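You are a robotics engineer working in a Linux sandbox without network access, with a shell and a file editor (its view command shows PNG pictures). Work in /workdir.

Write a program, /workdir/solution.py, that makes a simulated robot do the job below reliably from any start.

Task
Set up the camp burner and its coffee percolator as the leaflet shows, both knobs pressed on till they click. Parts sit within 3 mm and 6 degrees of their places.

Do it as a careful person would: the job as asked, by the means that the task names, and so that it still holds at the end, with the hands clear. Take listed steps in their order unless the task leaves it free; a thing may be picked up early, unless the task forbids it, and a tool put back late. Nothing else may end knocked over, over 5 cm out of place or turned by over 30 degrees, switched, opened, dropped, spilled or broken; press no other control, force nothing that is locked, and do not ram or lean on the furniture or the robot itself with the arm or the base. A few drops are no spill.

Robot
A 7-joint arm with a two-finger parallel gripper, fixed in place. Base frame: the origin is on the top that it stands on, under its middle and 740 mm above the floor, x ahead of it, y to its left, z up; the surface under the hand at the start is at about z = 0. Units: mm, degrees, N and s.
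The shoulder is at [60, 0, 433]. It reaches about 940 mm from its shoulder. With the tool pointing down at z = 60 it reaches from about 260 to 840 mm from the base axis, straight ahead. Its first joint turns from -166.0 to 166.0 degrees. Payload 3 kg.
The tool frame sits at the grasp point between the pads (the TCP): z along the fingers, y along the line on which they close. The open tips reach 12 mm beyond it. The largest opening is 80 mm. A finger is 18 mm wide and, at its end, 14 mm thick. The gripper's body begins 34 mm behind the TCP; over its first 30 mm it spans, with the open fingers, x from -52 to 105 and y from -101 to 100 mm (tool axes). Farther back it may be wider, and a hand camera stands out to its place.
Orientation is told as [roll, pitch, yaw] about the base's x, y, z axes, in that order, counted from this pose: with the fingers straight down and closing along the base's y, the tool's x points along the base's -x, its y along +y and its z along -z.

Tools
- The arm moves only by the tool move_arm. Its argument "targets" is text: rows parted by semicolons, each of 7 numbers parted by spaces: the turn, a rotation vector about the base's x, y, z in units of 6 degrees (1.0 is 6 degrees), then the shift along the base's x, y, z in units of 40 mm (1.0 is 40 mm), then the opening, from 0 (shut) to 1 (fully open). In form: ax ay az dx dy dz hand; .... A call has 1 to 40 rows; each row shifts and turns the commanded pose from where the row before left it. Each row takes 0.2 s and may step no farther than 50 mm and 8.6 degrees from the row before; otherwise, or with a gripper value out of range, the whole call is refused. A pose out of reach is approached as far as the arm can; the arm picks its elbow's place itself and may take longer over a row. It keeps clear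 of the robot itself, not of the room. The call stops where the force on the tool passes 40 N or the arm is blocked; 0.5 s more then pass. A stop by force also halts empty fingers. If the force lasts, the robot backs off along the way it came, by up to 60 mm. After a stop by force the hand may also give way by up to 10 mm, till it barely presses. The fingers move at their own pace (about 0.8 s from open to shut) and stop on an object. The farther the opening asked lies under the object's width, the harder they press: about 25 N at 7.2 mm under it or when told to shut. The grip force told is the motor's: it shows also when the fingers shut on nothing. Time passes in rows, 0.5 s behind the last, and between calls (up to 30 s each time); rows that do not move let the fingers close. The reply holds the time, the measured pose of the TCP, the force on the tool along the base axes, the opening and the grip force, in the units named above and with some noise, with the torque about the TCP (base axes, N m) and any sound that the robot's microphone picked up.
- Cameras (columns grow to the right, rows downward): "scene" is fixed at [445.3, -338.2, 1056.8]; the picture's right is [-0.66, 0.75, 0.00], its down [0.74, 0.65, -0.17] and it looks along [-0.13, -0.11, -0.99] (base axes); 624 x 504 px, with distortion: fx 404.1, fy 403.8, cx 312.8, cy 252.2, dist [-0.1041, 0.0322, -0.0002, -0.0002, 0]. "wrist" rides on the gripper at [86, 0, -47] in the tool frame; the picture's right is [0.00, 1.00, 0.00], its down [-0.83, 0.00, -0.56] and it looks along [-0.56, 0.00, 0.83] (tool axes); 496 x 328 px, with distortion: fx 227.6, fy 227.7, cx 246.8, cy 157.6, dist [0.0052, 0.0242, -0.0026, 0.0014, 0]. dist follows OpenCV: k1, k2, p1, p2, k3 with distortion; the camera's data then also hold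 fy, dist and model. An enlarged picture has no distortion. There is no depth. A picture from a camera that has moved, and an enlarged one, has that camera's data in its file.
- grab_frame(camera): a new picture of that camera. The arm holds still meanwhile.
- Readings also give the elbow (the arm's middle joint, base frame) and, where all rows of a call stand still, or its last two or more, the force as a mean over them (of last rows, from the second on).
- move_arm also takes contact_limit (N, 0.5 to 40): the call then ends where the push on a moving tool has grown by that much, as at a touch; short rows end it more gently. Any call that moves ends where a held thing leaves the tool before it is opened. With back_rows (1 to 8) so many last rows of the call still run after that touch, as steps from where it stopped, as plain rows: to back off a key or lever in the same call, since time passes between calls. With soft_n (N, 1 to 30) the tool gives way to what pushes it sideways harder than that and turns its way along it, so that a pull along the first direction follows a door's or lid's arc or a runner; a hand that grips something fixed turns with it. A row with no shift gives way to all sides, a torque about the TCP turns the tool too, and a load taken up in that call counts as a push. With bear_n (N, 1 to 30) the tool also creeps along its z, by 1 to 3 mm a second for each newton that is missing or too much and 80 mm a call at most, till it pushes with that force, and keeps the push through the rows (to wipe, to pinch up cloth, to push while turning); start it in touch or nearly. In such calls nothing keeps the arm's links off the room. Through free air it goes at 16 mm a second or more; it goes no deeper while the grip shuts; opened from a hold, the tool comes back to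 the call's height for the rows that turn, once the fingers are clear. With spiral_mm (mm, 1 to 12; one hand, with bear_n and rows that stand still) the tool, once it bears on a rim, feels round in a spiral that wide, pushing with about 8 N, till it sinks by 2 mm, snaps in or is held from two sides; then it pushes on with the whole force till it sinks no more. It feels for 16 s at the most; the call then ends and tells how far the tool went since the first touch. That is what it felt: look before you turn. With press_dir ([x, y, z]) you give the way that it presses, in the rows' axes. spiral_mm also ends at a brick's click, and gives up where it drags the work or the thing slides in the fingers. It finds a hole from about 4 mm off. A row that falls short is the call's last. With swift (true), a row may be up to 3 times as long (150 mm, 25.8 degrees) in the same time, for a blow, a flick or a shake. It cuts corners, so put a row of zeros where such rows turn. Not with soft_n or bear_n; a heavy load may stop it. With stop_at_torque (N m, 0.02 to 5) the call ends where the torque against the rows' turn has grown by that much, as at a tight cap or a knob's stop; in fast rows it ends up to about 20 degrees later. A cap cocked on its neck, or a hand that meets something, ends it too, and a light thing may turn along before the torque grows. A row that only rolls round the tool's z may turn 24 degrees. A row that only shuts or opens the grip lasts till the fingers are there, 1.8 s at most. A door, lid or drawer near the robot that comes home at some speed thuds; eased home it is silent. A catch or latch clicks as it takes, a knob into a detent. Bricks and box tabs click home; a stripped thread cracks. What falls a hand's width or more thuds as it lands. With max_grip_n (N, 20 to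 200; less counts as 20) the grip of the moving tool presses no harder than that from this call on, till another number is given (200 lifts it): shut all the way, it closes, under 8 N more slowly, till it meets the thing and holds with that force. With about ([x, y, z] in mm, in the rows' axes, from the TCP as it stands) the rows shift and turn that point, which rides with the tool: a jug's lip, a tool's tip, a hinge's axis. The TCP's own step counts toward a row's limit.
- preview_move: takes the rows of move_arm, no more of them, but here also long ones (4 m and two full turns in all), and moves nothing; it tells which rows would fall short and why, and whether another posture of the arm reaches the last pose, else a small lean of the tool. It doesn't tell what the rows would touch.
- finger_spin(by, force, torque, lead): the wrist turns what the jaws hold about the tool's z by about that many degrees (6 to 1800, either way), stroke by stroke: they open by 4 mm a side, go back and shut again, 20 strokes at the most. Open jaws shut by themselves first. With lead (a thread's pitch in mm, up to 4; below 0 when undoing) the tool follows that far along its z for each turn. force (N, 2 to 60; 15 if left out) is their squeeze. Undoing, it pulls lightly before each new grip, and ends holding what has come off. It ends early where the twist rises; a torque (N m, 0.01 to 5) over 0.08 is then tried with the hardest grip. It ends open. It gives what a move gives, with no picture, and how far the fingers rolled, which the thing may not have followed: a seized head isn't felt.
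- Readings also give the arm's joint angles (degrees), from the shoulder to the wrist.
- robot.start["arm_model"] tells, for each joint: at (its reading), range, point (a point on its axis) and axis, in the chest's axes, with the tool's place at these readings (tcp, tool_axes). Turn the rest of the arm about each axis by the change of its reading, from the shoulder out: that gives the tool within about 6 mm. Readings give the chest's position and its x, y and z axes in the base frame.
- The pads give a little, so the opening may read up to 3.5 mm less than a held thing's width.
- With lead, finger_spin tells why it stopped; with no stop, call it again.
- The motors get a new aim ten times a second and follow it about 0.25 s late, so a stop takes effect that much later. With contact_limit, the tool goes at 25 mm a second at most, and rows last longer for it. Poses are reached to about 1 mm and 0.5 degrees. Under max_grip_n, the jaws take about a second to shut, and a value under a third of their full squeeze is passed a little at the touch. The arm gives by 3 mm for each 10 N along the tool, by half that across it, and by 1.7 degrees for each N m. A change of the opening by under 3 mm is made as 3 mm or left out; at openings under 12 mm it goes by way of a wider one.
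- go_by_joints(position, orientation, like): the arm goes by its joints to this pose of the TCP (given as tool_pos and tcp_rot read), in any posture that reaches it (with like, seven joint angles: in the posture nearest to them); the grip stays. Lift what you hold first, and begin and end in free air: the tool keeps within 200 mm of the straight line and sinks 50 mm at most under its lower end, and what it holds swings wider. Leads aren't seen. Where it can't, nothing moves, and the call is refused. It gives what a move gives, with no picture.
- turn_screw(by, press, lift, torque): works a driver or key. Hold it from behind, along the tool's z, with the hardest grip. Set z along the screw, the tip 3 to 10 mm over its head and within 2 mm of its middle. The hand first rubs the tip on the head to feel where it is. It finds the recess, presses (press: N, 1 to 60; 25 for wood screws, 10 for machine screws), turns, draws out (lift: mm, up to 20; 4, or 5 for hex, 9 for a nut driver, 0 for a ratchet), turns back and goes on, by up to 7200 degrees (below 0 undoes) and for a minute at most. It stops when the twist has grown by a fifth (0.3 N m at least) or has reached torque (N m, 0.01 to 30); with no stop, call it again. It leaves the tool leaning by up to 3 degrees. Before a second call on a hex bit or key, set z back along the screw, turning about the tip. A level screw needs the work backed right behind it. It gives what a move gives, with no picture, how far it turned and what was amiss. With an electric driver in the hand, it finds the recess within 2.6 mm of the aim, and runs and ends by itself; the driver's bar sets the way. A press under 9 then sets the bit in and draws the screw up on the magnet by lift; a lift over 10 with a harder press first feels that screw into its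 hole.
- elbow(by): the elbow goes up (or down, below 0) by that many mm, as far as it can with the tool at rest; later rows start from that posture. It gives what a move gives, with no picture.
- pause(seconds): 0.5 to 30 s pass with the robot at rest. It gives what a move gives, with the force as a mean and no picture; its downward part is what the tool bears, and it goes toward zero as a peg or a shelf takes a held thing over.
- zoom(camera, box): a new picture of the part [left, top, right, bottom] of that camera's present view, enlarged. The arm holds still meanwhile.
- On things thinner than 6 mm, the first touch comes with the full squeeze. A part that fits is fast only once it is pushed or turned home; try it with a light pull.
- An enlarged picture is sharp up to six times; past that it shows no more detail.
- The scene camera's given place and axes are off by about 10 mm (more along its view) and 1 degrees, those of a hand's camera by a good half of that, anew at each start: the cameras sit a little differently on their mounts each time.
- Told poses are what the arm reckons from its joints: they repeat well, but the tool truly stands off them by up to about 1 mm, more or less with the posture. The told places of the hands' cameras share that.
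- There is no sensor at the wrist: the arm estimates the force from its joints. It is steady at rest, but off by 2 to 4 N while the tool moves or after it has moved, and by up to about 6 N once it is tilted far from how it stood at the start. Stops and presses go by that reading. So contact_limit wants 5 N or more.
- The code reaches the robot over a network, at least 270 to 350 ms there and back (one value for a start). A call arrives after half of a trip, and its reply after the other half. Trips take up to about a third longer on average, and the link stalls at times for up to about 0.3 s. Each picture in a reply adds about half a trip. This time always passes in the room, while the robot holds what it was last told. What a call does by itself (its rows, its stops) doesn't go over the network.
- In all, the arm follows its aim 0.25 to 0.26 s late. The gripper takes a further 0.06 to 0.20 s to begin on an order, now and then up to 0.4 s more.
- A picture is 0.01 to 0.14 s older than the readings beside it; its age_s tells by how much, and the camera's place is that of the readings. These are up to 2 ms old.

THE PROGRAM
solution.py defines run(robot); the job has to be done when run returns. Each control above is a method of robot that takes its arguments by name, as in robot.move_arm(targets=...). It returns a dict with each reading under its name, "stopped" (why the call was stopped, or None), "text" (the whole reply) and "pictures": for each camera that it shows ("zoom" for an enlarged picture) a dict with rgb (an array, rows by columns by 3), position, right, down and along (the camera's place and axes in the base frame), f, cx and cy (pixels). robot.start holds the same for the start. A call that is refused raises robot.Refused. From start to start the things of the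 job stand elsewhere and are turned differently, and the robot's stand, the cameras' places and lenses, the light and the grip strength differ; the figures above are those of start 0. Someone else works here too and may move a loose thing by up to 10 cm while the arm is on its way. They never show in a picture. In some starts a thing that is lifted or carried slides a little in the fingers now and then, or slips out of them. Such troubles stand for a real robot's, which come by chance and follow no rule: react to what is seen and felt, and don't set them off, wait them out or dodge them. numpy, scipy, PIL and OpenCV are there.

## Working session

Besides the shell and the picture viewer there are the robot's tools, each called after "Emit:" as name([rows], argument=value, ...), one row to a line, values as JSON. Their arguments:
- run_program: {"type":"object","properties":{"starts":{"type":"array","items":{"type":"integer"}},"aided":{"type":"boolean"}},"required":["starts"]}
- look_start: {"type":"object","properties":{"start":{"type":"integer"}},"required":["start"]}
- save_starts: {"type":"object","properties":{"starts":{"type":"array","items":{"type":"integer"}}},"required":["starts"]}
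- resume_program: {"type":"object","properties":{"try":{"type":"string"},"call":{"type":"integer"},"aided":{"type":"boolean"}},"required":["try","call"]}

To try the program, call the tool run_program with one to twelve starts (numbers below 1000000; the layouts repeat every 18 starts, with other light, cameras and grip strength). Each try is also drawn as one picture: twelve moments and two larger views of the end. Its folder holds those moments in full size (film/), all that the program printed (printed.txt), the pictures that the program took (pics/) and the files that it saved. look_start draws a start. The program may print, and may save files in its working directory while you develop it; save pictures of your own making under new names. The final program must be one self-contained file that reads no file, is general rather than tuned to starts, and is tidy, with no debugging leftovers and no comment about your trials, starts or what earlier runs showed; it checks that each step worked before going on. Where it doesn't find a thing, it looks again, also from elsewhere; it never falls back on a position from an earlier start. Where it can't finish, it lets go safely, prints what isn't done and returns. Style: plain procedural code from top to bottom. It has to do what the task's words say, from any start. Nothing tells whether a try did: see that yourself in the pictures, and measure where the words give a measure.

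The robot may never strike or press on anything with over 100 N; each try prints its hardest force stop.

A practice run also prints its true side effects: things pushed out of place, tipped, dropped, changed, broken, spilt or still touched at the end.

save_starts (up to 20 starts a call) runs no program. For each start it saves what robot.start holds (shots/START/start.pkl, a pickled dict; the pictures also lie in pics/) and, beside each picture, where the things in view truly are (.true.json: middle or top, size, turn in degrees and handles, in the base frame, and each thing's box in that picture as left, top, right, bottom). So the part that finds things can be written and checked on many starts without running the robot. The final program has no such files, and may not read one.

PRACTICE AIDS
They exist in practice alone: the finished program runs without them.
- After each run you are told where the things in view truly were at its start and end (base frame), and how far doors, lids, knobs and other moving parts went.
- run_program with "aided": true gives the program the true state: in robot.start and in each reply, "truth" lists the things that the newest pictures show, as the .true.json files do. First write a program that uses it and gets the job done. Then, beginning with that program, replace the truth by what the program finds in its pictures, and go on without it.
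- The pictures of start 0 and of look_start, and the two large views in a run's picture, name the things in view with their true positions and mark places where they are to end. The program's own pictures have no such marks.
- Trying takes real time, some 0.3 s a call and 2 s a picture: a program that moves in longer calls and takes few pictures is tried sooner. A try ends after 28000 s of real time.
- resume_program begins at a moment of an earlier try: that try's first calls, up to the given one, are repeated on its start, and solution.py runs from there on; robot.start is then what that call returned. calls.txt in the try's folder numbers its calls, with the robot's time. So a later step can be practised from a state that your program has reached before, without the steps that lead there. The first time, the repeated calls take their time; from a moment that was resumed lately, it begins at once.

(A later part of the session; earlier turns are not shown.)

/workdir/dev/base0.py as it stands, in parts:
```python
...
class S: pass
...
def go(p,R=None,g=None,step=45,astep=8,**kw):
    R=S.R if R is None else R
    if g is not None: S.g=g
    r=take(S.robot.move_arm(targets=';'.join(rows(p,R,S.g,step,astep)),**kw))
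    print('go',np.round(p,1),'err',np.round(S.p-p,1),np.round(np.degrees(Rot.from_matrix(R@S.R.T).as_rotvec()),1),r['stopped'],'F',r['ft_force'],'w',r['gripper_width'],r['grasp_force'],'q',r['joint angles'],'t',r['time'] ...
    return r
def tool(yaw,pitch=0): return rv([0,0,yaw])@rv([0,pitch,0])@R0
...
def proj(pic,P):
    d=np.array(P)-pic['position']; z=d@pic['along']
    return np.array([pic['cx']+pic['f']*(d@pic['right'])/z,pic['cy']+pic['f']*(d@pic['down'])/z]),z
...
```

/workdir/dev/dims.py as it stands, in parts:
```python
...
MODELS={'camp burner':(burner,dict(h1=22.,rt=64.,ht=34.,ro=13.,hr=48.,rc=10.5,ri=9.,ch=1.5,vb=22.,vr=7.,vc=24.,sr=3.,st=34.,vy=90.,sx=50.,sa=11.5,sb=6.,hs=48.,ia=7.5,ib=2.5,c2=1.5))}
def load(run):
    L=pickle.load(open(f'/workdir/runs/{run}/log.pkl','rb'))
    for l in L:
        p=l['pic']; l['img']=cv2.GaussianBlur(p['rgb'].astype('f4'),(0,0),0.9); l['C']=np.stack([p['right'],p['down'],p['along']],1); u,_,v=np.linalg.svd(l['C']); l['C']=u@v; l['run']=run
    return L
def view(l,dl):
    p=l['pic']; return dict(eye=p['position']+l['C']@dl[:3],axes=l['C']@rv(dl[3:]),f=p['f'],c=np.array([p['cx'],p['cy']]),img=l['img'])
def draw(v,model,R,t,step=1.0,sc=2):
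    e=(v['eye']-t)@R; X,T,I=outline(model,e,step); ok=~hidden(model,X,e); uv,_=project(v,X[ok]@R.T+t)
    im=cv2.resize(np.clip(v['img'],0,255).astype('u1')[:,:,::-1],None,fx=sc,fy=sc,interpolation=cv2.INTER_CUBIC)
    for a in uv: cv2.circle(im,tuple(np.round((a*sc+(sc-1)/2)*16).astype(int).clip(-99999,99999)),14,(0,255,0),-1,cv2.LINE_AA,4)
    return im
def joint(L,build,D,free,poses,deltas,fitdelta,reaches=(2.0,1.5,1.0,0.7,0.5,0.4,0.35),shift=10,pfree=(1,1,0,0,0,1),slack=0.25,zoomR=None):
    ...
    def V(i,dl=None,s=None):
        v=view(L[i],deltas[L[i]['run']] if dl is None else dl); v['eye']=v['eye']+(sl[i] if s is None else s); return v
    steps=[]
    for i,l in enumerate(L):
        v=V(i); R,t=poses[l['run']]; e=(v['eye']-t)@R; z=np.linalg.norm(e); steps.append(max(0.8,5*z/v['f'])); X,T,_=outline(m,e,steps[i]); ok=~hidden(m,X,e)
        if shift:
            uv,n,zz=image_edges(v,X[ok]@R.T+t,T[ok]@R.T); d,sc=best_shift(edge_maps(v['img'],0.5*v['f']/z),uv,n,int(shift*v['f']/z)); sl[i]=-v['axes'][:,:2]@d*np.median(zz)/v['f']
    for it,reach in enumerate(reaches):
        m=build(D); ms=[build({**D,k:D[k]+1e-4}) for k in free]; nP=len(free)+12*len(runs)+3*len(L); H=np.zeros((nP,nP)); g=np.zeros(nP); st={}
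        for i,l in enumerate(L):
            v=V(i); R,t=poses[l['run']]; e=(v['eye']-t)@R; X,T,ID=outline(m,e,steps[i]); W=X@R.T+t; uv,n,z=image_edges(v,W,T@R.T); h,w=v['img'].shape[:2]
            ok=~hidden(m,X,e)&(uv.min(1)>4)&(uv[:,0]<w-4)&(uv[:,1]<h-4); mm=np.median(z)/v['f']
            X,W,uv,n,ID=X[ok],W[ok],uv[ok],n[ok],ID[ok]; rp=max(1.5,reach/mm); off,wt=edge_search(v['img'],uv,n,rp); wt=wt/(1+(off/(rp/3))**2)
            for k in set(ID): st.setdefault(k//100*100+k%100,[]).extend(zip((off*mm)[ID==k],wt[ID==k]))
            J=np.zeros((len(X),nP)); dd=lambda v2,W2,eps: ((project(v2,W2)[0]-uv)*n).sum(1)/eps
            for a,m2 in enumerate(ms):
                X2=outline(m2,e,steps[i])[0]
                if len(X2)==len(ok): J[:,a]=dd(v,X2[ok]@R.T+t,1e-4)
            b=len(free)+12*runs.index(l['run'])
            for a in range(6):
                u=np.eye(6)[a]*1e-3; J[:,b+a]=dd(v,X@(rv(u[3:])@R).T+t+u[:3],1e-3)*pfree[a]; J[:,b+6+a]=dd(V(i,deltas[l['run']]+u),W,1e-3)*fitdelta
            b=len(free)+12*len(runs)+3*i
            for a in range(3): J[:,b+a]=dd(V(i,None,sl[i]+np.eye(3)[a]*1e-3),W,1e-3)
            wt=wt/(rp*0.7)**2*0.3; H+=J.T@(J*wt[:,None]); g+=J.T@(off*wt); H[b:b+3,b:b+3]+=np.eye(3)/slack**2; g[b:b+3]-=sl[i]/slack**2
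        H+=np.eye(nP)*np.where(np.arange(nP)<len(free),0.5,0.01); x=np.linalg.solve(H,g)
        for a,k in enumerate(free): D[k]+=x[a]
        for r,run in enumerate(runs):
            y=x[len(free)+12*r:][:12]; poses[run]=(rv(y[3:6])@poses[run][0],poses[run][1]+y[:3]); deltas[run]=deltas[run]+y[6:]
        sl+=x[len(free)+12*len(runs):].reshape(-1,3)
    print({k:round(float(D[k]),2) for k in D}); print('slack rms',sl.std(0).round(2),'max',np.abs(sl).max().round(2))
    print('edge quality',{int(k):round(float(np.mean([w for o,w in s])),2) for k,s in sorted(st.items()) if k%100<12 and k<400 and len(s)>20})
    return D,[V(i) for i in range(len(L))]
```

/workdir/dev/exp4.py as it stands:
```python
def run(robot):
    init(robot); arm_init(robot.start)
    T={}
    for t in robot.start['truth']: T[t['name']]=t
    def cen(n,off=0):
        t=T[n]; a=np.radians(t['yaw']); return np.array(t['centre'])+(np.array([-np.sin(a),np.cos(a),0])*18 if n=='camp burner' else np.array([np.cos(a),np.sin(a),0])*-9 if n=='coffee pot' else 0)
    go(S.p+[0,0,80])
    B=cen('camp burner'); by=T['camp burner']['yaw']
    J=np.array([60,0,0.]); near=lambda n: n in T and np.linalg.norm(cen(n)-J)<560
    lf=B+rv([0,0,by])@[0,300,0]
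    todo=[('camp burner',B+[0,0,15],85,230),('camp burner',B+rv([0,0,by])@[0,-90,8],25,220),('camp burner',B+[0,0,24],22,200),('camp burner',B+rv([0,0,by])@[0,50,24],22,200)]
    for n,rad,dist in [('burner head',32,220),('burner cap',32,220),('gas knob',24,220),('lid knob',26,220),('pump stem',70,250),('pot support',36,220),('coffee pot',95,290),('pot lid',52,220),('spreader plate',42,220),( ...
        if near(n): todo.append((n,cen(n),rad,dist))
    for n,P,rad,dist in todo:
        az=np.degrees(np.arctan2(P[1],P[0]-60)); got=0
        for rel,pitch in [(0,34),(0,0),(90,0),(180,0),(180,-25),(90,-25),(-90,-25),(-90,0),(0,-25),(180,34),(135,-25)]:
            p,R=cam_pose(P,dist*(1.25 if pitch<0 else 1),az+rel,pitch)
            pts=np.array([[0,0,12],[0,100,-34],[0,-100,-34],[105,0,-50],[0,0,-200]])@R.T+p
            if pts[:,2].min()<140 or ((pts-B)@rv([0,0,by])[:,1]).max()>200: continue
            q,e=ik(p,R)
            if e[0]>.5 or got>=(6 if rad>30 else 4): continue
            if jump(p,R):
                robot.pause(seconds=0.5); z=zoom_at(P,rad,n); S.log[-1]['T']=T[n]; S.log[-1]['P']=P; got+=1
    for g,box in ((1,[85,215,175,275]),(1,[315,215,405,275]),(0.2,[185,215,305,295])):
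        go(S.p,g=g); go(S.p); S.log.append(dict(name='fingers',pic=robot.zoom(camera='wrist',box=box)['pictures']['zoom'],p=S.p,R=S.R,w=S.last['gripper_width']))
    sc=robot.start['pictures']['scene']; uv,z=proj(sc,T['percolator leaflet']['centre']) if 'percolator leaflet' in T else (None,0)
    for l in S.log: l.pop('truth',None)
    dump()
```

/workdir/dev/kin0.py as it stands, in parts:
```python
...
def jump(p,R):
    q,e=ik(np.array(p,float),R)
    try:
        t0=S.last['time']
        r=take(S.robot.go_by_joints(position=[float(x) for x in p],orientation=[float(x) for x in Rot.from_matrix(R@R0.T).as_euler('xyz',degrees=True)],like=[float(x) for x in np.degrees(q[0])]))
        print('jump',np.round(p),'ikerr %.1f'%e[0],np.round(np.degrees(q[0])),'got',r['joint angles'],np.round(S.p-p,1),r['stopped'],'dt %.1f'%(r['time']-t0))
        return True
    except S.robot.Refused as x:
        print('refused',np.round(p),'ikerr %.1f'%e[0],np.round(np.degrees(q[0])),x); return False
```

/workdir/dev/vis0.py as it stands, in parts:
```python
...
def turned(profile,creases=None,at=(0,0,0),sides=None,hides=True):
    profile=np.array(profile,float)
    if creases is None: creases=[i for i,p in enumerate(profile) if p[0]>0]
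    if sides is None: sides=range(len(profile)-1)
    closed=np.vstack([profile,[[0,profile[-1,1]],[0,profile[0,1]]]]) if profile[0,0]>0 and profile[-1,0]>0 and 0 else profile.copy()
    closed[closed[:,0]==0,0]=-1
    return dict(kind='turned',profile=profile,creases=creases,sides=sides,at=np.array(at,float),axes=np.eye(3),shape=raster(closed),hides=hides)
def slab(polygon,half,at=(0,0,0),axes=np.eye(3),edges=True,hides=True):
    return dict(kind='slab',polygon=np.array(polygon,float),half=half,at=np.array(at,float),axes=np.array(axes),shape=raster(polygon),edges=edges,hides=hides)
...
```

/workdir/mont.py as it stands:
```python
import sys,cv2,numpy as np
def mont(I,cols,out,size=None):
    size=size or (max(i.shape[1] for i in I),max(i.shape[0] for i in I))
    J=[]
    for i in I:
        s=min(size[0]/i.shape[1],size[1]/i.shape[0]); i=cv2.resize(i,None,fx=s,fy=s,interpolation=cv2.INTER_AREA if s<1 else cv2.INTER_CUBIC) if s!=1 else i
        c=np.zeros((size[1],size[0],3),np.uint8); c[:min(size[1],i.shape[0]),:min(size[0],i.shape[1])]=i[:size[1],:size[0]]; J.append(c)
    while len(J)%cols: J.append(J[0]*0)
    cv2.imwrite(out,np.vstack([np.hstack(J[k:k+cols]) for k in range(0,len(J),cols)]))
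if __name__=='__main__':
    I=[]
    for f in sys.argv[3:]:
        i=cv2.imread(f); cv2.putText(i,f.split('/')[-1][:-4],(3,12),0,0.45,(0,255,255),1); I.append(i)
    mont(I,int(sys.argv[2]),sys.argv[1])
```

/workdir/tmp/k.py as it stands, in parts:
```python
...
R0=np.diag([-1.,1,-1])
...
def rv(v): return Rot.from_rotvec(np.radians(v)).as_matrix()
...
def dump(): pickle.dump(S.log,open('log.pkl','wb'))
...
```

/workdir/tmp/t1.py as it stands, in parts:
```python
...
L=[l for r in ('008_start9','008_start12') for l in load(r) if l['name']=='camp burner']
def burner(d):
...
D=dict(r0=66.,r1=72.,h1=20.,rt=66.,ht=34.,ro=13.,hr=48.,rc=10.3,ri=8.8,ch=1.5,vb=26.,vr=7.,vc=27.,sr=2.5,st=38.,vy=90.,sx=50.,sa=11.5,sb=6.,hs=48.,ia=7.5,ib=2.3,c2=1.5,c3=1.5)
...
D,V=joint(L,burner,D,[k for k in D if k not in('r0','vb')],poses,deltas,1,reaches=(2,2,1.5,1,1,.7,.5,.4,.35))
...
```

View /workdir/tmp/a.png

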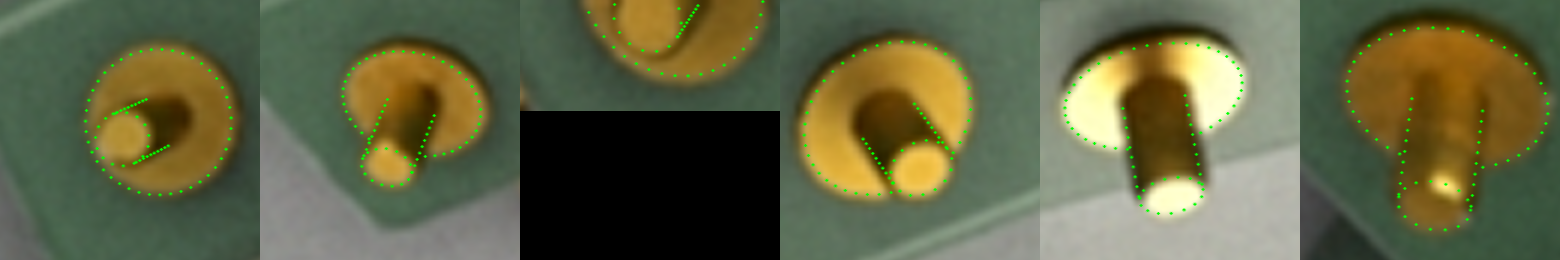

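```bash
cd /workdir; export OMP_NUM_THREADS=1 OPENBLAS_NUM_THREADS=1; cat > tmp/t2.py <<'E'
import sys,io,contextlib; sys.path.insert(0,'/workdir/dev')
src=open('/workdir/tmp/t1.py').read().split('poses={}')[0]; exec(src)
D.update({'ro': 13.7, 'hr': 47.88, 'rc': 10.5, 'ri': 9.3, 'ch': 1.56, 'vb': 24.0, 'vr': 6.8, 'vc': 26, 'sr': 2.4, 'st': 35.5, 'vy': 90, 'sx': 50.3, 'sa': 11.75, 'sb': 6.4, 'hs': 47.85, 'ia': 8.3, 'ib': 2.4, 'c2': 1.35, 'c3': 2.11})
for l in L: l['img']=cv2.GaussianBlur(255*(l['pic']['rgb'].astype('f4')/255)**2.2,(0,0),0.9)
I=[]
for l in L:
    if l['pic']['f']>900: continue
    run=l['run']
    poses={'008_start9':(rv([0,0,88]),np.array([181.02,-478.47,0])),'008_start12':(rv([0,0,-50.26]),np.array([176.3,-481.56,0]))}
    poses={run:poses[run]}
    deltas=pickle.load(open('/workdir/tmp/deltas.pkl','rb'))
    with contextlib.redirect_stdout(io.StringIO()): D2,V=joint([l],lambda d:burner(d)[1:],D,['vy','ro','sa'],poses,deltas,0,reaches=(1.5,1.5,1,1,.7,.7,.5,.4,.35),shift=0,pfree=(1,1,1,1,1,1))
    R,t=poses[run]; print(run,t,np.degrees(R[:2,2]),'%.2f %.2f %.2f'%(D2['vy'],D2['ro'],D2['sa']))
    v=V[0]; v['img']=l['pic']['rgb'].astype('f4')
    if len(I)in(0,) or l is L[18]: I.append(draw(v,burner(D2)[1:],R,t,sc=4,step=1)[150:1200,300:1700])
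mont(I,1,'/workdir/tmp/a.png',(1200,900))
E
python3 tmp/t2.py
```

```text
008_start9 [ 181.25 -478.56   -5.19] [-0.39 -0.21] 89.46 13.82 11.93
008_start9 [ 181.69 -480.19   -2.51] [-0.33 -0.06] 92.46 13.75 12.17
008_start9 [ 184.15 -477.73   -3.98] [-0.37 -0.35] 89.24 13.72 11.92
008_start9 [ 180.59 -475.43   -4.13] [ 0.11 -0.43] 92.77 13.81 11.90
008_start9 [ 180.1  -474.1    -1.63] [ 0.02 -0.65] 89.70 13.77 12.05
008_start9 [ 177.99 -479.08   -4.01] [0.45 0.18] 91.19 13.82 11.89
008_start12 [ 176.66 -481.14   -0.29] [-0.32 -0.34] 89.24 13.83 11.89
008_start12 [ 176.39 -481.39   -0.17] [-0.11 -0.04] 88.73 13.84 11.92
008_start12 [ 176.22 -481.49   -0.02] [ 0.1  -0.28] 89.19 13.82 11.89
008_start12 [ 176.09 -481.52   -0.09] [0.15 0.  ] 89.01 13.84 11.91
008_start12 [ 176.28 -483.37    1.  ] [0.13 0.13] 88.36 13.78 12.09
008_start12 [ 175.79 -481.71    0.22] [ 0.1  -0.29] 88.56 13.82 11.95
```

```bash
cd /workdir; export OMP_NUM_THREADS=1 OPENBLAS_NUM_THREADS=1; python3 - <<'E'
s=open('dev/dims.py').read()
s=s.replace("p['rgb'].astype('f4'),(0,0),0.9)","255*(p['rgb'].astype('f4')/255)**GAM,(0,0),0.9)").replace("def load(run):","def load(run,GAM=1.6):")
s=s.replace("rv(dl[3:]),f=p['f'],","rv(dl[3:6]),f=p['f']*(1+dl[6]/100),")
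s=s.replace("12*len(runs)","13*len(runs)").replace("12*runs","13*runs").replace("12*r:][:12]","13*r:][:13]")
s=s.replace("; J[:,b+6+a]=dd(V(i,deltas[l['run']]+u),W,1e-3)*fitdelta","\n            for a in range(7): J[:,b+6+a]=dd(V(i,deltas[l['run']]+np.eye(7)[a]*1e-3),W,1e-3)*(fitdelta>(a==6))")
s=s.replace("np.clip(v['img'],0,255).astype('u1')","(255*np.clip(v['img']/255,0,1)**(1/1.6)).astype('u1')")
open('dev/dims.py','w').write(s)
E
cat > tmp/t2.py <<'E'
import sys; sys.path.insert(0,'/workdir/dev')
src=open('/workdir/tmp/t1.py').read().split('poses={}')[0]; exec(src)
D.update({'ro': 13.7, 'hr': 47.88, 'rc': 10.5, 'ri': 9.3, 'ch': 1.56, 'vb': 24.0, 'vr': 6.8, 'vc': 26, 'sr': 2.4, 'st': 35.5, 'vy': 89, 'sx': 50.3, 'sa': 11.75, 'sb': 6.4, 'hs': 47.85, 'ia': 8.3, 'ib': 2.4, 'c2': 1.35, 'c3': 2.11})
for fd in (1,2):
    poses={'008_start9':(rv([0,0,88]),np.array([181.02,-478.47,0])),'008_start12':(rv([0,0,-50.26]),np.array([176.3,-481.56,0]))}
    deltas={k:np.append(v,0) for k,v in pickle.load(open('/workdir/tmp/deltas.pkl','rb')).items()}
    deltas['008_start9'][2]-=4
    D2,V=joint(L,lambda d:burner(d)[1:],D,[k for k in D if k not in('r0','vb','r1','h1','rt','ht')],poses,deltas,fd,reaches=(1.2,1,1,1,.7,.7,.7,.5,.5,.5,.4,.4,.35,.35),shift=0,slack=.4)
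    print(deltas,[p[1] for p in poses.values()])
    if fd==1: pickle.dump(deltas,open('/workdir/tmp/deltas7.pkl','wb'))
E
python3 tmp/t2.py | sed "s/'//g; s/r0.*ro:/ro:/"
```

```text
{ro: 14.03, hr: 47.9, rc: 10.75, ri: 9.45, ch: 1.44, vb: 24.0, vr: 6.96, vc: 25.91, sr: 2.17, st: 35.85, vy: 90.04, sx: 51.02, sa: 12.06, sb: 6.57, hs: 47.93, ia: 8.46, ib: 2.46, c2: 1.38, c3: 2.19}
slack rms [0.12 0.12 0.07] max 0.3
edge quality {0: 0.97, 1: 0.82, 2: 0.72, 100: 0.91, 101: 0.78, 102: 0.34, 103: 0.32, 200: 0.95, 201: 0.92, 202: 0.92, 203: 0.95, 204: 0.87, 205: 0.69, 206: 0.74, 207: 0.89, 208: 0.59, 209: 0.88, 210: 0.75, 211: 0.71, 300: 0.85, 301: 0.91, 302: 0.79, 303: 0.91, 304: 0.53, 305: 0.79, 306: 0.72, 307: 0.81, 308: 0.72, 309: 0.59, 310: 0.2, 311: 0.49}
{008_start9: array([  8.41,  -1.97, -13.65,   0.1 ,  -0.45,   0.27,   0.  ]), 008_start12: array([ 3.81,  1.32, -4.66, -0.15,  0.05,  0.02,  0.  ])} [array([ 181.24, -478.51,    0.  ]), array([ 176.31, -481.67,    0.  ])]
{ro: 14.03, hr: 47.89, rc: 10.74, ri: 9.45, ch: 1.45, vb: 24.0, vr: 6.96, vc: 25.92, sr: 2.17, st: 35.85, vy: 90.05, sx: 51.01, sa: 12.06, sb: 6.57, hs: 47.93, ia: 8.46, ib: 2.46, c2: 1.38, c3: 2.19}
slack rms [0.12 0.12 0.07] max 0.3
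edge quality {0: 0.97, 1: 0.82, 2: 0.71, 100: 0.91, 101: 0.79, 102: 0.34, 103: 0.32, 200: 0.95, 201: 0.92, 202: 0.91, 203: 0.95, 204: 0.87, 205: 0.69, 206: 0.74, 207: 0.89, 208: 0.59, 209: 0.88, 210: 0.75, 211: 0.71, 300: 0.86, 301: 0.91, 302: 0.78, 303: 0.91, 304: 0.53, 305: 0.78, 306: 0.72, 307: 0.81, 308: 0.72, 309: 0.59, 310: 0.21, 311: 0.48}
{008_start9: array([  8.38,  -1.93, -12.64,   0.11,  -0.44,   0.27,  -0.44]), 008_start12: array([ 3.82,  1.33, -4.48, -0.14,  0.05,  0.03, -0.07])} [array([ 181.24, -478.51,    0.  ]), array([ 176.32, -481.67,    0.  ])]
```

```bash
cd /workdir; export OMP_NUM_THREADS=1 OPENBLAS_NUM_THREADS=1
cat > tmp/t3.py <<'E'
import sys; sys.path.insert(0,'/workdir/dev')
from dims import *
np.set_printoptions(suppress=True,precision=2)
ALL=[l for r in ('008_start9','008_start12') for l in load(r)]
deltas=pickle.load(open('/workdir/tmp/deltas7.pkl','rb'))
M={
'burner head':(lambda d:[turned([(0,0),(9,0),(9,d['a']),(d['r'],d['a']),(d['r'],d['h']),(d['rc'],d['h']),(d['ri'],d['hc']),(d['ri'],d['f']),(0,d['f'])],creases=[3,4,5,6,7],sides=[3])],dict(a=16,r=24,h=26,rc=18,ri=16.3,hc=24.5,f=20)),
'burner cap':(lambda d:[turned([(0,0),(16,0),(16,d['a']),(d['r'],d['a']),(d['r'],d['b']),(d['rt'],d['h']),(0,d['h'])],creases=[3,4],sides=[3])],dict(a=6,r=25,b=14,rt=22,h=16)),
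'gas knob':(lambda d:[turned([(0,0),(d['r0'],0),(d['r'],d['b']),(d['rt'],d['h']),(0,d['h'])])],dict(r0=14,r=14,b=14,rt=12,h=16)),
'lid knob':(lambda d:[turned([(0,0),(d['r0'],0),(d['r'],d['b']),(d['r1'],d['b1']),(d['rt'],d['h']),(0,d['h'])],creases=[1,2,3,4])],dict(r0=16,r=17.8,b=14,r1=15,b1=22,rt=8,h=26)),
'pump stem':(lambda d:[turned([(0,0),(d['R'],0),(d['R'],d['t']),(d['r'],d['c']),(d['r'],d['a']),(d['rc'],d['a']),(d['rc'],d['b']),(d['r'],d['b']),(d['r'],d['h']-1),(d['rt'],d['h']),(0,d['h'])],creases=[1,2,3,5,6,9],sides=[2,3,5,7])],dict(R=25,t=2,r=3.5,c=10,a=66,b=70,rc=8,h=120,rt=2.5)),
'coffee basket':(lambda d:[turned([(d['hr'],0),(d['R'],0),(d['R'],d['h']),(d['Ri'],d['h']),(d['Ri'],d['f']),(d['t'],d['f']),(d['t'],d['ht']),(d['tc'],d['ht']),(d['hr'],d['ht']-d['c'])],creases=[1,2,3,4,5,6,7,8],sides=[1,5])],dict(hr=4,R=35,h=38,Ri=32.5,f=2,t=6.5,ht=36,tc=5.3,c=1.3)),
'spreader plate':(lambda d:[turned([(d['hr'],0),(d['R'],0),(d['R'],d['f']),(d['t'],d['f']),(d['t'],d['ht']),(d['tc'],d['ht']),(d['hr'],d['ht']-d['c'])],creases=[2,3,4,5,6],sides=[3])],dict(hr=4,R=35,f=1.5,t=8,ht=12,tc=5.3,c=1.3)),
'pot lid':(lambda d:[turned([(d['hr'],0),(41,0),(41,d['a']),(d['R'],d['a']),(d['R'],d['f']),(d['t'],d['f2']),(d['t'],d['hc2']),(d['tc'],d['ht']),(d['hr'],d['ht'])],creases=[3,4,5,6,7,8],sides=[5])],dict(hr=10,R=45,a=6,f=8,f2=10,t=12,hc2=21,ht=22,tc=11)),
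'coffee pot':(lambda d:[turned([(0,0),(d['R0'],0),(d['R'],d['h']),(d['Rc'],d['h']),(d['Ri'],d['h']-d['c']),(d['Rf'],d['f']),(d['w2'],d['f']),(d['w2'],d['wh']),(d['w1'],d['wh']),(d['w0'],d['f']),(0,d['f'])],creases=[1,2,3,4,7,8,9],sides=[1])],dict(R0=48,R=45,h=120,Rc=43.3,Ri=42,c=1.5,Rf=45,f=4,w2=30,w1=28,w0=26,wh=8)),
'pot support':(lambda d:[slab([(-8,0),(8,0),(8,d['a']),(8,d['h']),(d['x1'],d['h']),(d['x2'],d['s']),(d['x3'],d['s']),(d['x3'],d['s2']),(-8,d['a2'])],d['t'])],dict(a=20,h=54,x1=4,x2=-1,s=46,x3=-23,s2=41,a2=32,t=2)),
}
I=[]
for name in sys.argv[1:]:
    build,D=M[name]; L=[l for l in ALL if l['name']==name]; run=L[-1]['run']; L=[l for l in L if l['run']==run]; T=L[0]['T']
    R=rv([0,0,T['yaw']]); t=np.array(L[0]['P'],float); t[2]=T['foot_top_z'][0]
    if name=='pot support': t+=R@[7.5,0,0]
    poses={run:(R,t)}; print(name,run,len(L),t)
    D,V=joint(L,build,{k:float(v) for k,v in D.items()},list(D),poses,deltas,0,reaches=(2.5,2,2,1.5,1.5,1,1,1,.7,.7,.7,.5,.5,.5,.4,.4),shift=3,slack=.3,pfree=(1,1,0,0,0,name=='pot support'))
    print(poses[run][1])
    for i in (0,1,len(L)-1): I.append(draw(V[i],build(D),*poses[run],step=1.3)[:,140:-140])
mont(I,6,'/workdir/tmp/a.png',(330,300))
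E
python3 tmp/t3.py 'burner head' 'burner cap' 'gas knob' 'lid knob' 'pump stem' 'coffee basket' 'spreader plate' 'pot lid' 'coffee pot' 'pot support'| sed "s/'//g"
```

```text
burner head 008_start12 6 [ 109. -308.    8.]
{a: 16.2, r: 23.97, h: 26.19, rc: 18.35, ri: 16.89, hc: 24.25, f: 19.24}
slack rms [0.16 0.1  0.09] max 0.2
edge quality {0: 0.73, 1: 0.85, 2: 0.75, 3: 0.68, 4: 0.52, 5: 0.46, 6: 0.44}
[ 109.04 -307.9     8.  ]Traceback (most recent call last):
  File "/workdir/tmp/t3.py", line 20, in <module>
    build,D=M[name]; L=[l for l in ALL if l['name']==name]; run=L[-1]['run']; L=[l for l in L if l['run']==run]; T=L[0]['T']
                                                                ~^^^^
IndexError: list index out of range
```

View /workdir/tmp/a.png

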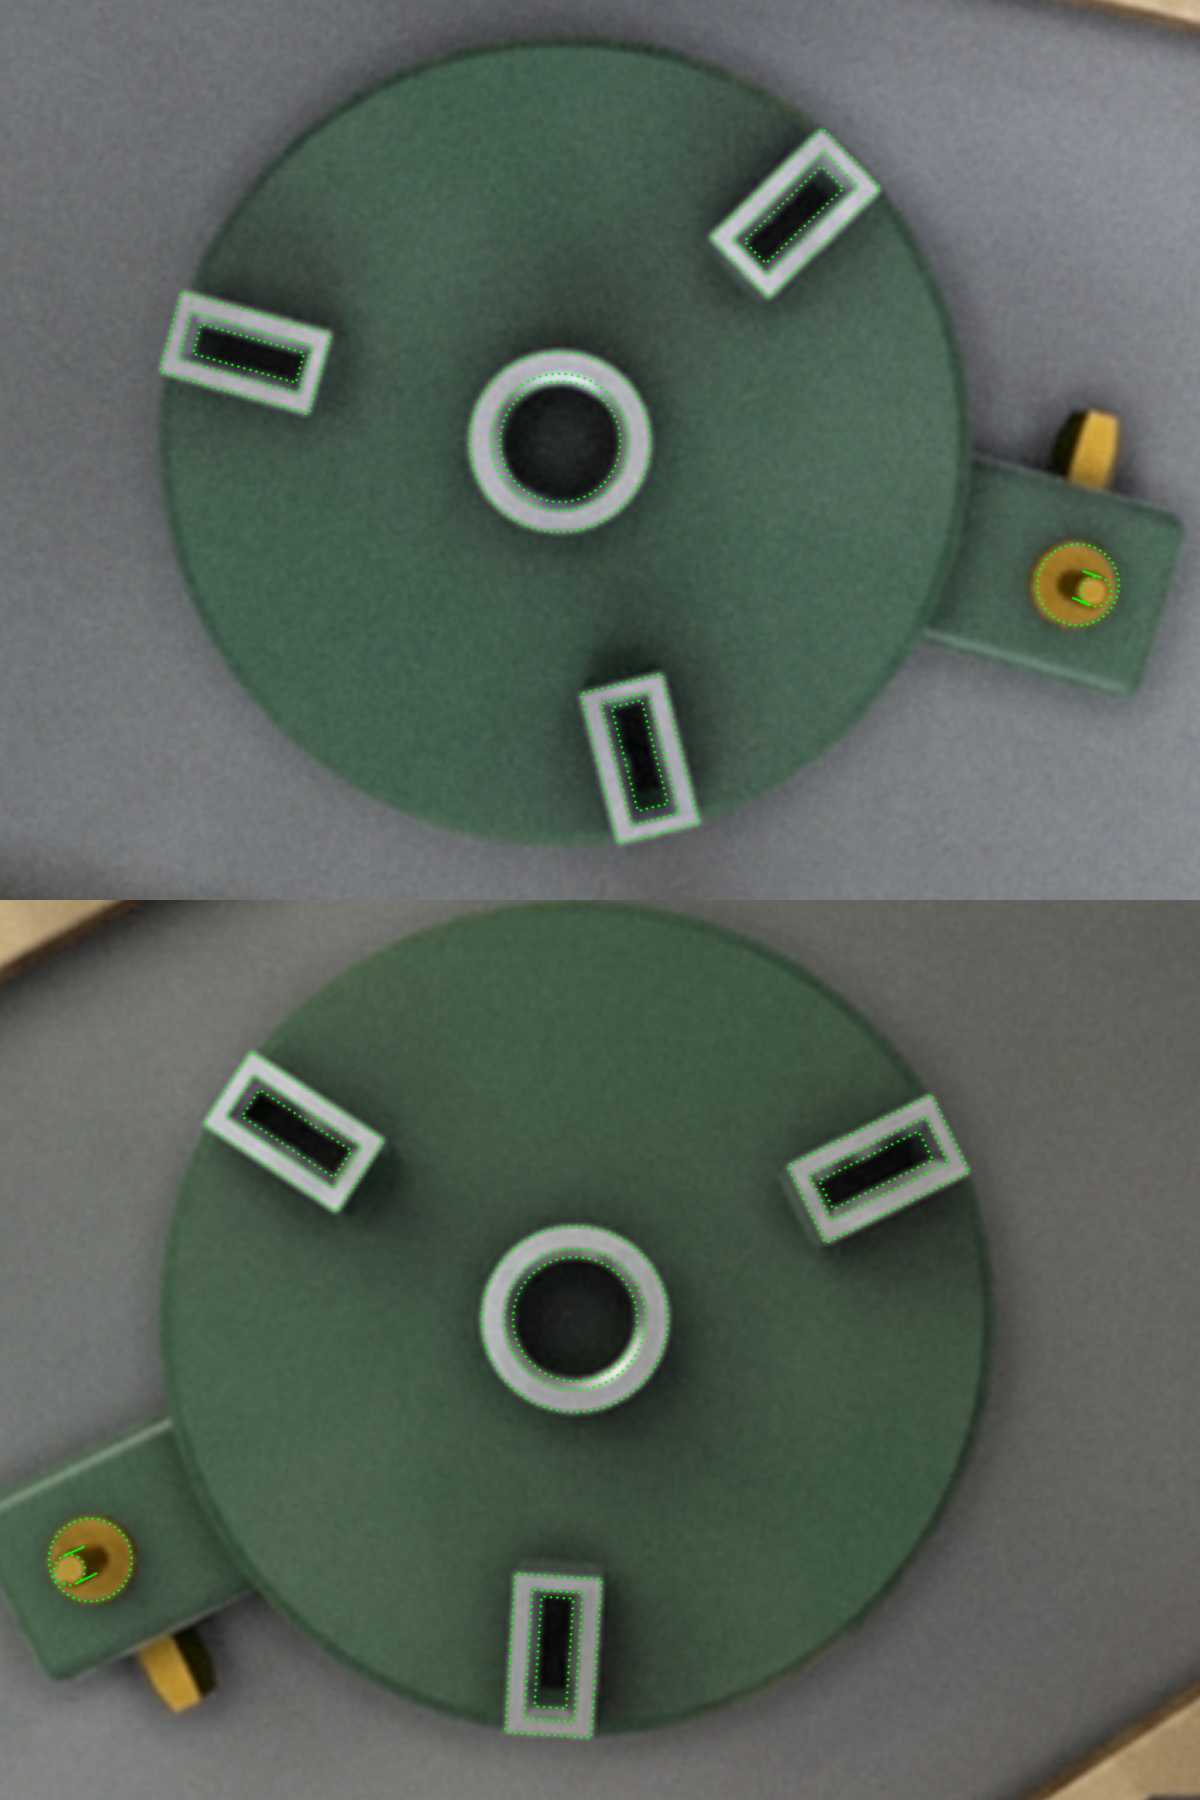

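```bash
cd /workdir; python3 -c "
import pickle,collections
for r in ('008_start9','008_start12'): print(collections.Counter(l['name'] for l in pickle.load(open(f'runs/{r}/log.pkl','rb'))))"
sed -i "s/        print('jump'/        0 and print('jump'/; s/        print('refused'/        0 and print('refused'/" dev/kin0.py; sed -i "s/    print('go'/    0 and print('go'/" dev/base0.py
python3 - <<'E'
s=open('/workdir/dev/exp4.py').read()
s=s.replace("    def cen(","""    go(S.p+[0,0,80]); jump([450,100,380],tool(10))
    for t in robot.grab_frame(camera='scene')['truth']: T[t['name']]=t
    def cen(""").replace("    go(S.p+[0,0,80])\n    B=","    B=")
s=s.replace(",('camp burner',B+[0,0,24],22,200),('camp burner',B+rv([0,0,by])@[0,50,24],22,200)","").replace("('burner head',32,220),","").replace("('pump stem',70,250),('pot support',36,220),","")
s=s.replace("[('camp burner',B+[0,0,15],85,230),('camp burner',B+rv([0,0,by])@[0,-90,8],25,220)]","[('camp burner',B+[0,0,15],85,230)]")
s=s.replace("    sc=robot.start","""    jump([300,-450,380],tool(-60))
    sc=robot.start['pictures']['scene']; L=T['percolator leaflet']; uv,z=proj(sc,np.array(L['centre'])+rv([0,0,L['yaw']])@[150,-65,-90])
    S.log.append(dict(name='panel',pic=robot.zoom(camera='scene',box=[int(uv[0]-45),int(uv[1]-36),int(uv[0]+45),int(uv[1]+36)])['pictures']['zoom'],T=L))
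    sc=robot.start""")
open('/workdir/dev/exp4.py','w').write(s)
E
cat dev/base0.py dev/kin0.py dev/exp4.py > solution.py
```

```text
Counter({'camp burner': 18, 'pot lid': 6, 'coffee pot': 4, 'coffee basket': 4, 'fingers': 3})
Counter({'camp burner': 18, 'burner head': 6, 'pot support': 6, 'lid knob': 4, 'pump stem': 4, 'fingers': 3})
```

Emit:
run_program(starts=[17], aided=true)

```text
start 17: the program crashed; ended at 8 s after 6 calls; force stops 1, the hardest at 99 N; side effects: none; picture: runs/009_start17/film.png
truly, at the start (base frame, mm): camp burner middle [158.0, -499.0, 24.0], turned -57.0 degrees; burner head middle [-62.0, -377.0, 23.0], turned -45.0 degrees; burner cap middle [-29.0, -308.0, 16.0], turned 177.0 degrees; pot support middle [-14.0, -439.0, 35.0], turned -45.0 degrees; pot support middle [22.0, -403.0, 35.0], turned -45.0 degrees; pot support middle [57.0, -368.0, 35.0], turned -45.0 degrees; coffee pot middle [358.0, -570.0, 68.0], turned -15.0 degrees; pump stem middle [128.0, -334.0, 68.0], turned 134.0 degrees; coffee basket middle [409.0, -713.0, 27.0], turned -45.0 degrees; spreader plate middle [329.0, -788.0, 14.0], turned 71.0 degrees; pot lid middle [200.0, -681.0, 19.0], turned -52.0 degrees; gas knob middle [-72.0, -446.0, 12.0], turned 79.0 degrees; lid knob middle [90.0, -227.0, 21.0], turned -140.0 degrees; burner board middle [16.0, -327.0, 12.0], turned -45.0 degrees; coffee pot board middle [341.0, -652.0, 4.0], turned -45.0 degrees
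truly, at the end (base frame, mm): camp burner middle [158.0, -499.0, 24.0], turned -57.0 degrees; burner head middle [-62.0, -377.0, 23.0], turned -45.0 degrees; burner cap middle [-29.0, -308.0, 16.0], turned 177.0 degrees; pot support middle [-14.0, -439.0, 35.0], turned -45.0 degrees; pot support middle [22.0, -403.0, 35.0], turned -45.0 degrees; pot support middle [57.0, -368.0, 35.0], turned -45.0 degrees; coffee pot middle [358.0, -570.0, 68.0], turned -15.0 degrees; pump stem middle [128.0, -334.0, 68.0], turned 134.0 degrees; coffee basket middle [409.0, -713.0, 27.0], turned -45.0 degrees; spreader plate middle [329.0, -788.0, 14.0], turned 71.0 degrees; pot lid middle [200.0, -681.0, 19.0], turned -52.0 degrees; gas knob middle [-72.0, -446.0, 12.0], turned 79.0 degrees; lid knob middle [90.0, -227.0, 21.0], turned -140.0 degrees; percolator leaflet middle [491.0, -330.0, 133.0], turned -47.0 degrees
Traceback (most recent call last):
  File "solution.py", line 93, in run
    robot.pause(seconds=0.5); z=zoom_at(P,rad,n); S.log[-1]['T']=T[n]; S.log[-1]['P']=P; got+=1
                                ~~~~~~~^^^^^^^^^
  File "solution.py", line 32, in zoom_at
    r=S.robot.zoom(camera='wrist',box=[int(max(0,uv[0]-w)),int(max(0,uv[1]-h)),int(min(496,uv[0]+w)),int(min(328,uv[1]+h))])
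Refused: -209 is not a number from 0 to 328
```

```bash
cd /workdir; cat runs/009_start17/calls.txt; python3 mont.py tmp/a.png 3 runs/009_start17/film/{02,05,11}*.png
```

```text
1 1.1 s move_arm
2 4.0 s go_by_joints
3 4.9 s grab_frame
4 6.2 s go_by_joints
5 7.6 s pause
```

View /workdir/tmp/a.png

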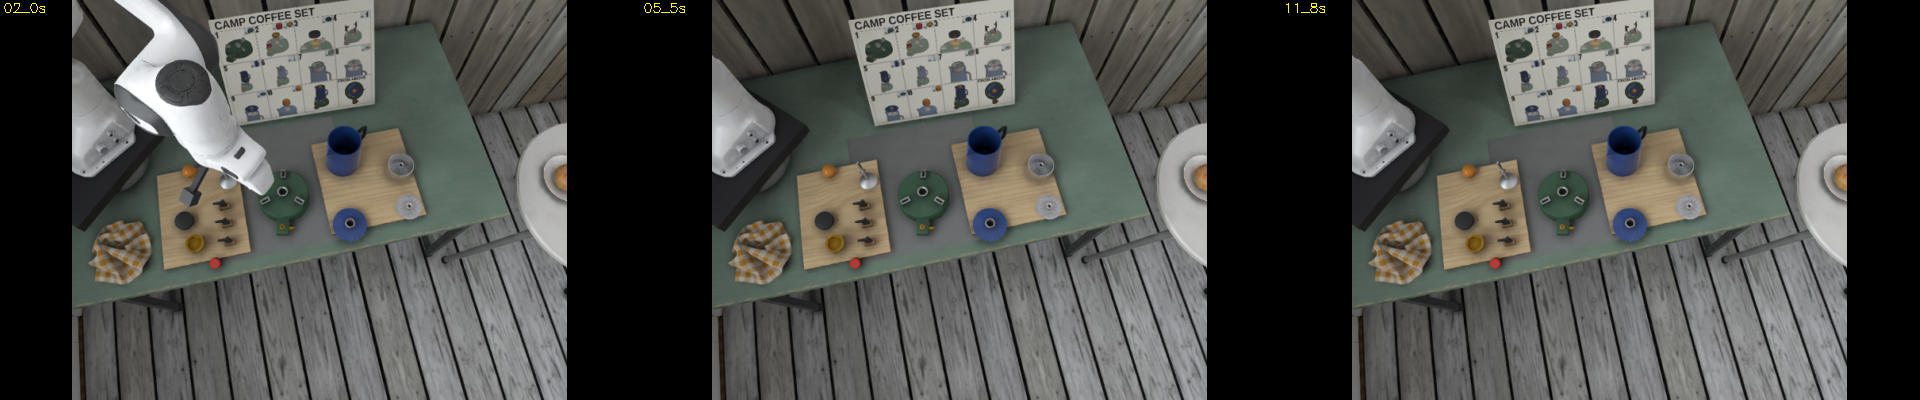

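```bash
cd /workdir
python3 - <<'E'
s=open('/workdir/dev/exp4.py').read()
s=s.replace("jump([450,100,380],tool(10))","B=np.array(T['camp burner']['centre']); az=np.degrees(np.arctan2(B[1],B[0]-60)); A=rv([0,0,T['camp burner']['yaw']]); park=B+A@[0,-200,350]; jump(park,tool(az))")
s=s.replace("jump([300,-450,380],tool(-60))","jump(park,tool(az))").replace("for t in robot.grab_frame(camera='scene')['truth']","for t in robot.grab_frame(camera='scene')['truth']+robot.grab_frame(camera='wrist')['truth']")
s=s.replace("('coffee pot',95,290),('pot lid',52,220),","").replace(",('coffee basket',46,220)","").replace("('lid knob',26,220),","")
s=s.replace("    sc=robot.start['pictures']['scene']; L=","    dump(); T.update({t['name']:t for t in robot.grab_frame(camera='scene')['truth']})\n    sc=robot.start['pictures']['scene']; L=")
open('/workdir/dev/exp4.py','w').write(s)
E
cat dev/base0.py dev/kin0.py dev/exp4.py > solution.py
```

```text
(no output)
```

Emit:
run_program(starts=[12,9], aided=true)

```text
start 12: the program ran to its end; ended at 49 s after 34 calls; force stops 0; side effects: none; picture: runs/010_start12/film.png
truly, at the start (base frame, mm): camp burner middle [162.0, -493.0, 24.0], turned -50.0 degrees; burner head middle [109.0, -308.0, 21.0], turned 135.0 degrees; burner cap middle [-131.0, -339.0, 16.0], turned -62.0 degrees; pot support middle [-16.0, -438.0, 35.0], turned -47.0 degrees; pot support middle [21.0, -404.0, 35.0], turned -47.0 degrees; pot support middle [57.0, -370.0, 35.0], turned -47.0 degrees; coffee pot middle [364.0, -576.0, 68.0], turned -13.0 degrees; pump stem middle [56.0, -243.0, 68.0], turned 16.0 degrees; coffee basket middle [420.0, -717.0, 27.0], turned -43.0 degrees; spreader plate middle [303.0, -758.0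, 14.0], turned 12.0 degrees; pot lid middle [230.0, -653.0, 19.0], turned -142.0 degrees; gas knob middle [-72.0, -305.0, 16.0], turned 172.0 degrees; lid knob middle [6.0, -191.0, 21.0], turned -35.0 degrees; percolator leaflet middle [423.0, -266.0, 133.0], turned -34.0 degrees; burner board middle [18.0, -328.0, 12.0], turned -47.0 degrees
truly, at the end (base frame, mm): camp burner middle [162.0, -493.0, 24.0], turned -50.0 degrees; burner head middle [109.0, -308.0, 21.0], turned 135.0 degrees; pot support middle [-16.0, -438.0, 35.0], turned -47.0 degrees; pot support middle [21.0, -404.0, 35.0], turned -47.0 degrees; pot support middle [57.0, -370.0, 35.0], turned -47.0 degrees; coffee pot middle [364.0, -576.0, 68.0], turned -13.0 degrees; pump stem middle [56.0, -243.0, 68.0], turned 16.0 degrees; coffee basket middle [420.0, -717.0, 27.0], turned -43.0 degrees; spreader plate middle [303.0, -758.0, 14.0], turned 12.0 degrees; pot lid middle [230.0, -653.0, 19.0], turned -142.0 degrees; lid knob middle [6.0, -191.0, 21.0], turned -35.0 degrees

start 9: the program ran to its end; ended at 52 s after 34 calls; force stops 0; side effects: none; picture: runs/010_start9/film.png
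truly, at the start (base frame, mm): camp burner middle [199.0, -480.0, 24.0], turned 88.0 degrees; burner head middle [123.0, -719.0, 21.0], turned 3.0 degrees; burner cap middle [75.0, -800.0, 13.0], turned -27.0 degrees; pot support middle [320.0, -650.0, 35.0], turned 90.0 degrees; pot support middle [270.0, -650.0, 35.0], turned 90.0 degrees; pot support middle [220.0, -650.0, 35.0], turned 90.0 degrees; coffee pot middle [150.0, -293.0, 68.0], turned 120.0 degrees; pump stem middle [94.0, -633.0, 68.0], turned -150.0 degrees; coffee basket middle [215.0, -156.0, 27.0], turned 90.0 degrees; spreader plate middle [311.0, -143.0, 14.0], turned -101.0 degrees; pot lid middle [341.0, -315.0, 19.0], turned 141.0 degrees; gas knob middle [266.0, -799.0, 16.0], turned 69.0 degrees; lid knob middle [221.0, -595.0, 21.0], turned -24.0 degrees; coffee pot board middle [220.0, -248.0, 4.0], turned 90.0 degrees; burner board middle [220.0, -707.0, 12.0], turned 90.0 degrees; percolator leaflet middle [-119.0, -488.0, 133.0], turned 87.0 degrees
truly, at the end (base frame, mm): camp burner middle [199.0, -480.0, 24.0], turned 88.0 degrees; burner head middle [123.0, -719.0, 21.0], turned 3.0 degrees; burner cap middle [75.0, -800.0, 13.0], turned -27.0 degrees; pot support middle [320.0, -650.0, 35.0], turned 90.0 degrees; pot support middle [270.0, -650.0, 35.0], turned 90.0 degrees; pot support middle [220.0, -650.0, 35.0], turned 90.0 degrees; pump stem middle [94.0, -633.0, 68.0], turned -150.0 degrees; coffee basket middle [215.0, -156.0, 27.0], turned 90.0 degrees; pot lid middle [341.0, -315.0, 19.0], turned 141.0 degrees; gas knob middle [266.0, -799.0, 16.0], turned 69.0 degrees; lid knob middle [221.0, -595.0, 21.0], turned -24.0 degrees
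```

```bash
cd /workdir; export OMP_NUM_THREADS=1 OPENBLAS_NUM_THREADS=1; python3 -c "
import pickle,collections
for r in ('010_start9','010_start12'): print(collections.Counter(l['name'] for l in pickle.load(open(f'runs/{r}/log.pkl','rb'))))"
sed -i "s/^ALL=.*/ALL=[l for r in ('008_start9','008_start12','010_start9','010_start12') for l in load(r)]/; s/^M={/deltas['010_start9']=deltas['008_start9']; deltas['010_start12']=deltas['008_start12']\nM={/; s/if l\['name'\]==name\]; run=/if l['name']==name]\n    if not L: continue\n    run=/" tmp/t3.py
python3 tmp/t3.py 'burner head' 'burner cap' 'gas knob' 'lid knob' 'pump stem' 'coffee basket' 'spreader plate' 'pot lid' 'coffee pot' 'pot support'| sed "s/'//g"
```

```text
Counter({'camp burner': 6, 'fingers': 3, 'panel': 1})
Counter({'camp burner': 6, 'fingers': 3, 'panel': 1})
burner head 008_start12 6 [ 109. -308.    8.]
{a: 16.2, r: 23.97, h: 26.19, rc: 18.35, ri: 16.89, hc: 24.25, f: 19.24}
slack rms [0.16 0.1  0.09] max 0.2
edge quality {0: 0.73, 1: 0.85, 2: 0.75, 3: 0.68, 4: 0.52, 5: 0.46, 6: 0.44}
[ 109.04 -307.9     8.  ]
lid knob 008_start12 4 [   6. -191.    8.]
{r0: 17.76, r: 17.57, b: 12.85, r1: 16.91, b1: 19.87, rt: 7.91, h: 26.57}
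slack rms [0.06 0.1  0.07] max 0.13
edge quality {0: 0.57, 1: 0.39, 2: 0.23, 3: 0.19, 4: 0.51, 5: 0.64, 8: 0.4, 9: 0.63}
[   5.92 -190.6     8.  ]
pump stem 008_start12 4 [  56. -243.    8.]
{R: 25.0, t: 3.38, r: 3.5, c: 13.49, a: 67.2, b: 70.91, rc: 7.81, h: 120.32, rt: 2.21}
slack rms [0.16 0.04 0.11] max 0.27
edge quality {0: 0.11, 1: 0.81, 2: 0.76, 3: 0.43, 4: 0.31, 5: 0.58, 6: 0.5, 7: 0.65, 10: 0.63, 11: 0.54}
[  55.68 -243.      8.  ]
coffee basket 008_start9 4 [ 215. -156.    8.]
{hr: 3.8, R: 35.01, h: 37.92, Ri: 32.38, f: 2.01, t: 7.03, ht: 35.93, tc: 5.2, c: 1.3}
slack rms [0.09 0.02 0.05] max 0.14
edge quality {0: 0.63, 1: 0.79, 2: 0.78, 3: 0.46, 5: 0.59, 6: 0.59, 7: 0.63, 8: 0.6, 9: 0.56, 10: 0.55, 11: 0.58}
[ 215.15 -155.45    8.  ]
pot lid 008_start9 6 [ 341. -315.    8.]
{hr: 9.83, R: 45.01, a: 5.71, f: 8.15, f2: 8.85, t: 12.06, hc2: 21.77, ht: 21.73, tc: 12.07}
slack rms [0.06 0.11 0.09] max 0.18
edge quality {0: 0.43, 1: 0.89, 2: 0.13, 3: 0.87, 4: 0.87, 5: 0.94, 6: 0.24, 7: 0.24}
[ 341.37 -314.25    8.  ]
coffee pot 008_start9 4 [ 154.5  -300.79    8.  ]
{R0: 47.37, R: 42.97, h: 119.73, Rc: 42.98, Ri: 42.98, c: 0.0, Rf: 45.0, f: 3.4, w2: 31.04, w1: 28.21, w0: 25.71, wh: 9.81}
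slack rms [0.07 0.06 0.09] max 0.14
edge quality {0: 0.54, 1: 0.79, 2: 0.78, 3: 0.78, 4: 0.2, 5: 0.24, 6: 0.19, 7: 0.34, 8: 0.56}
[ 155.4  -302.45    8.  ]
pot support 008_start12 6 [  62.11 -375.49    8.  ]
{a: 19.93, h: 54.14, x1: 3.02, x2: -1.51, s: 44.15, x3: -22.96, s2: 39.19, a2: 30.23, t: 2.03}
slack rms [0.15 0.11 0.07] max 0.26
edge quality {0: 0.51, 1: 0.53, 2: 0.38, 3: 0.93, 4: 0.91, 5: 0.94, 6: 0.97, 8: 0.86, 9: 0.3, 10: 0.21, 11: 0.18}
[  62.65 -375.5     8.  ]
```

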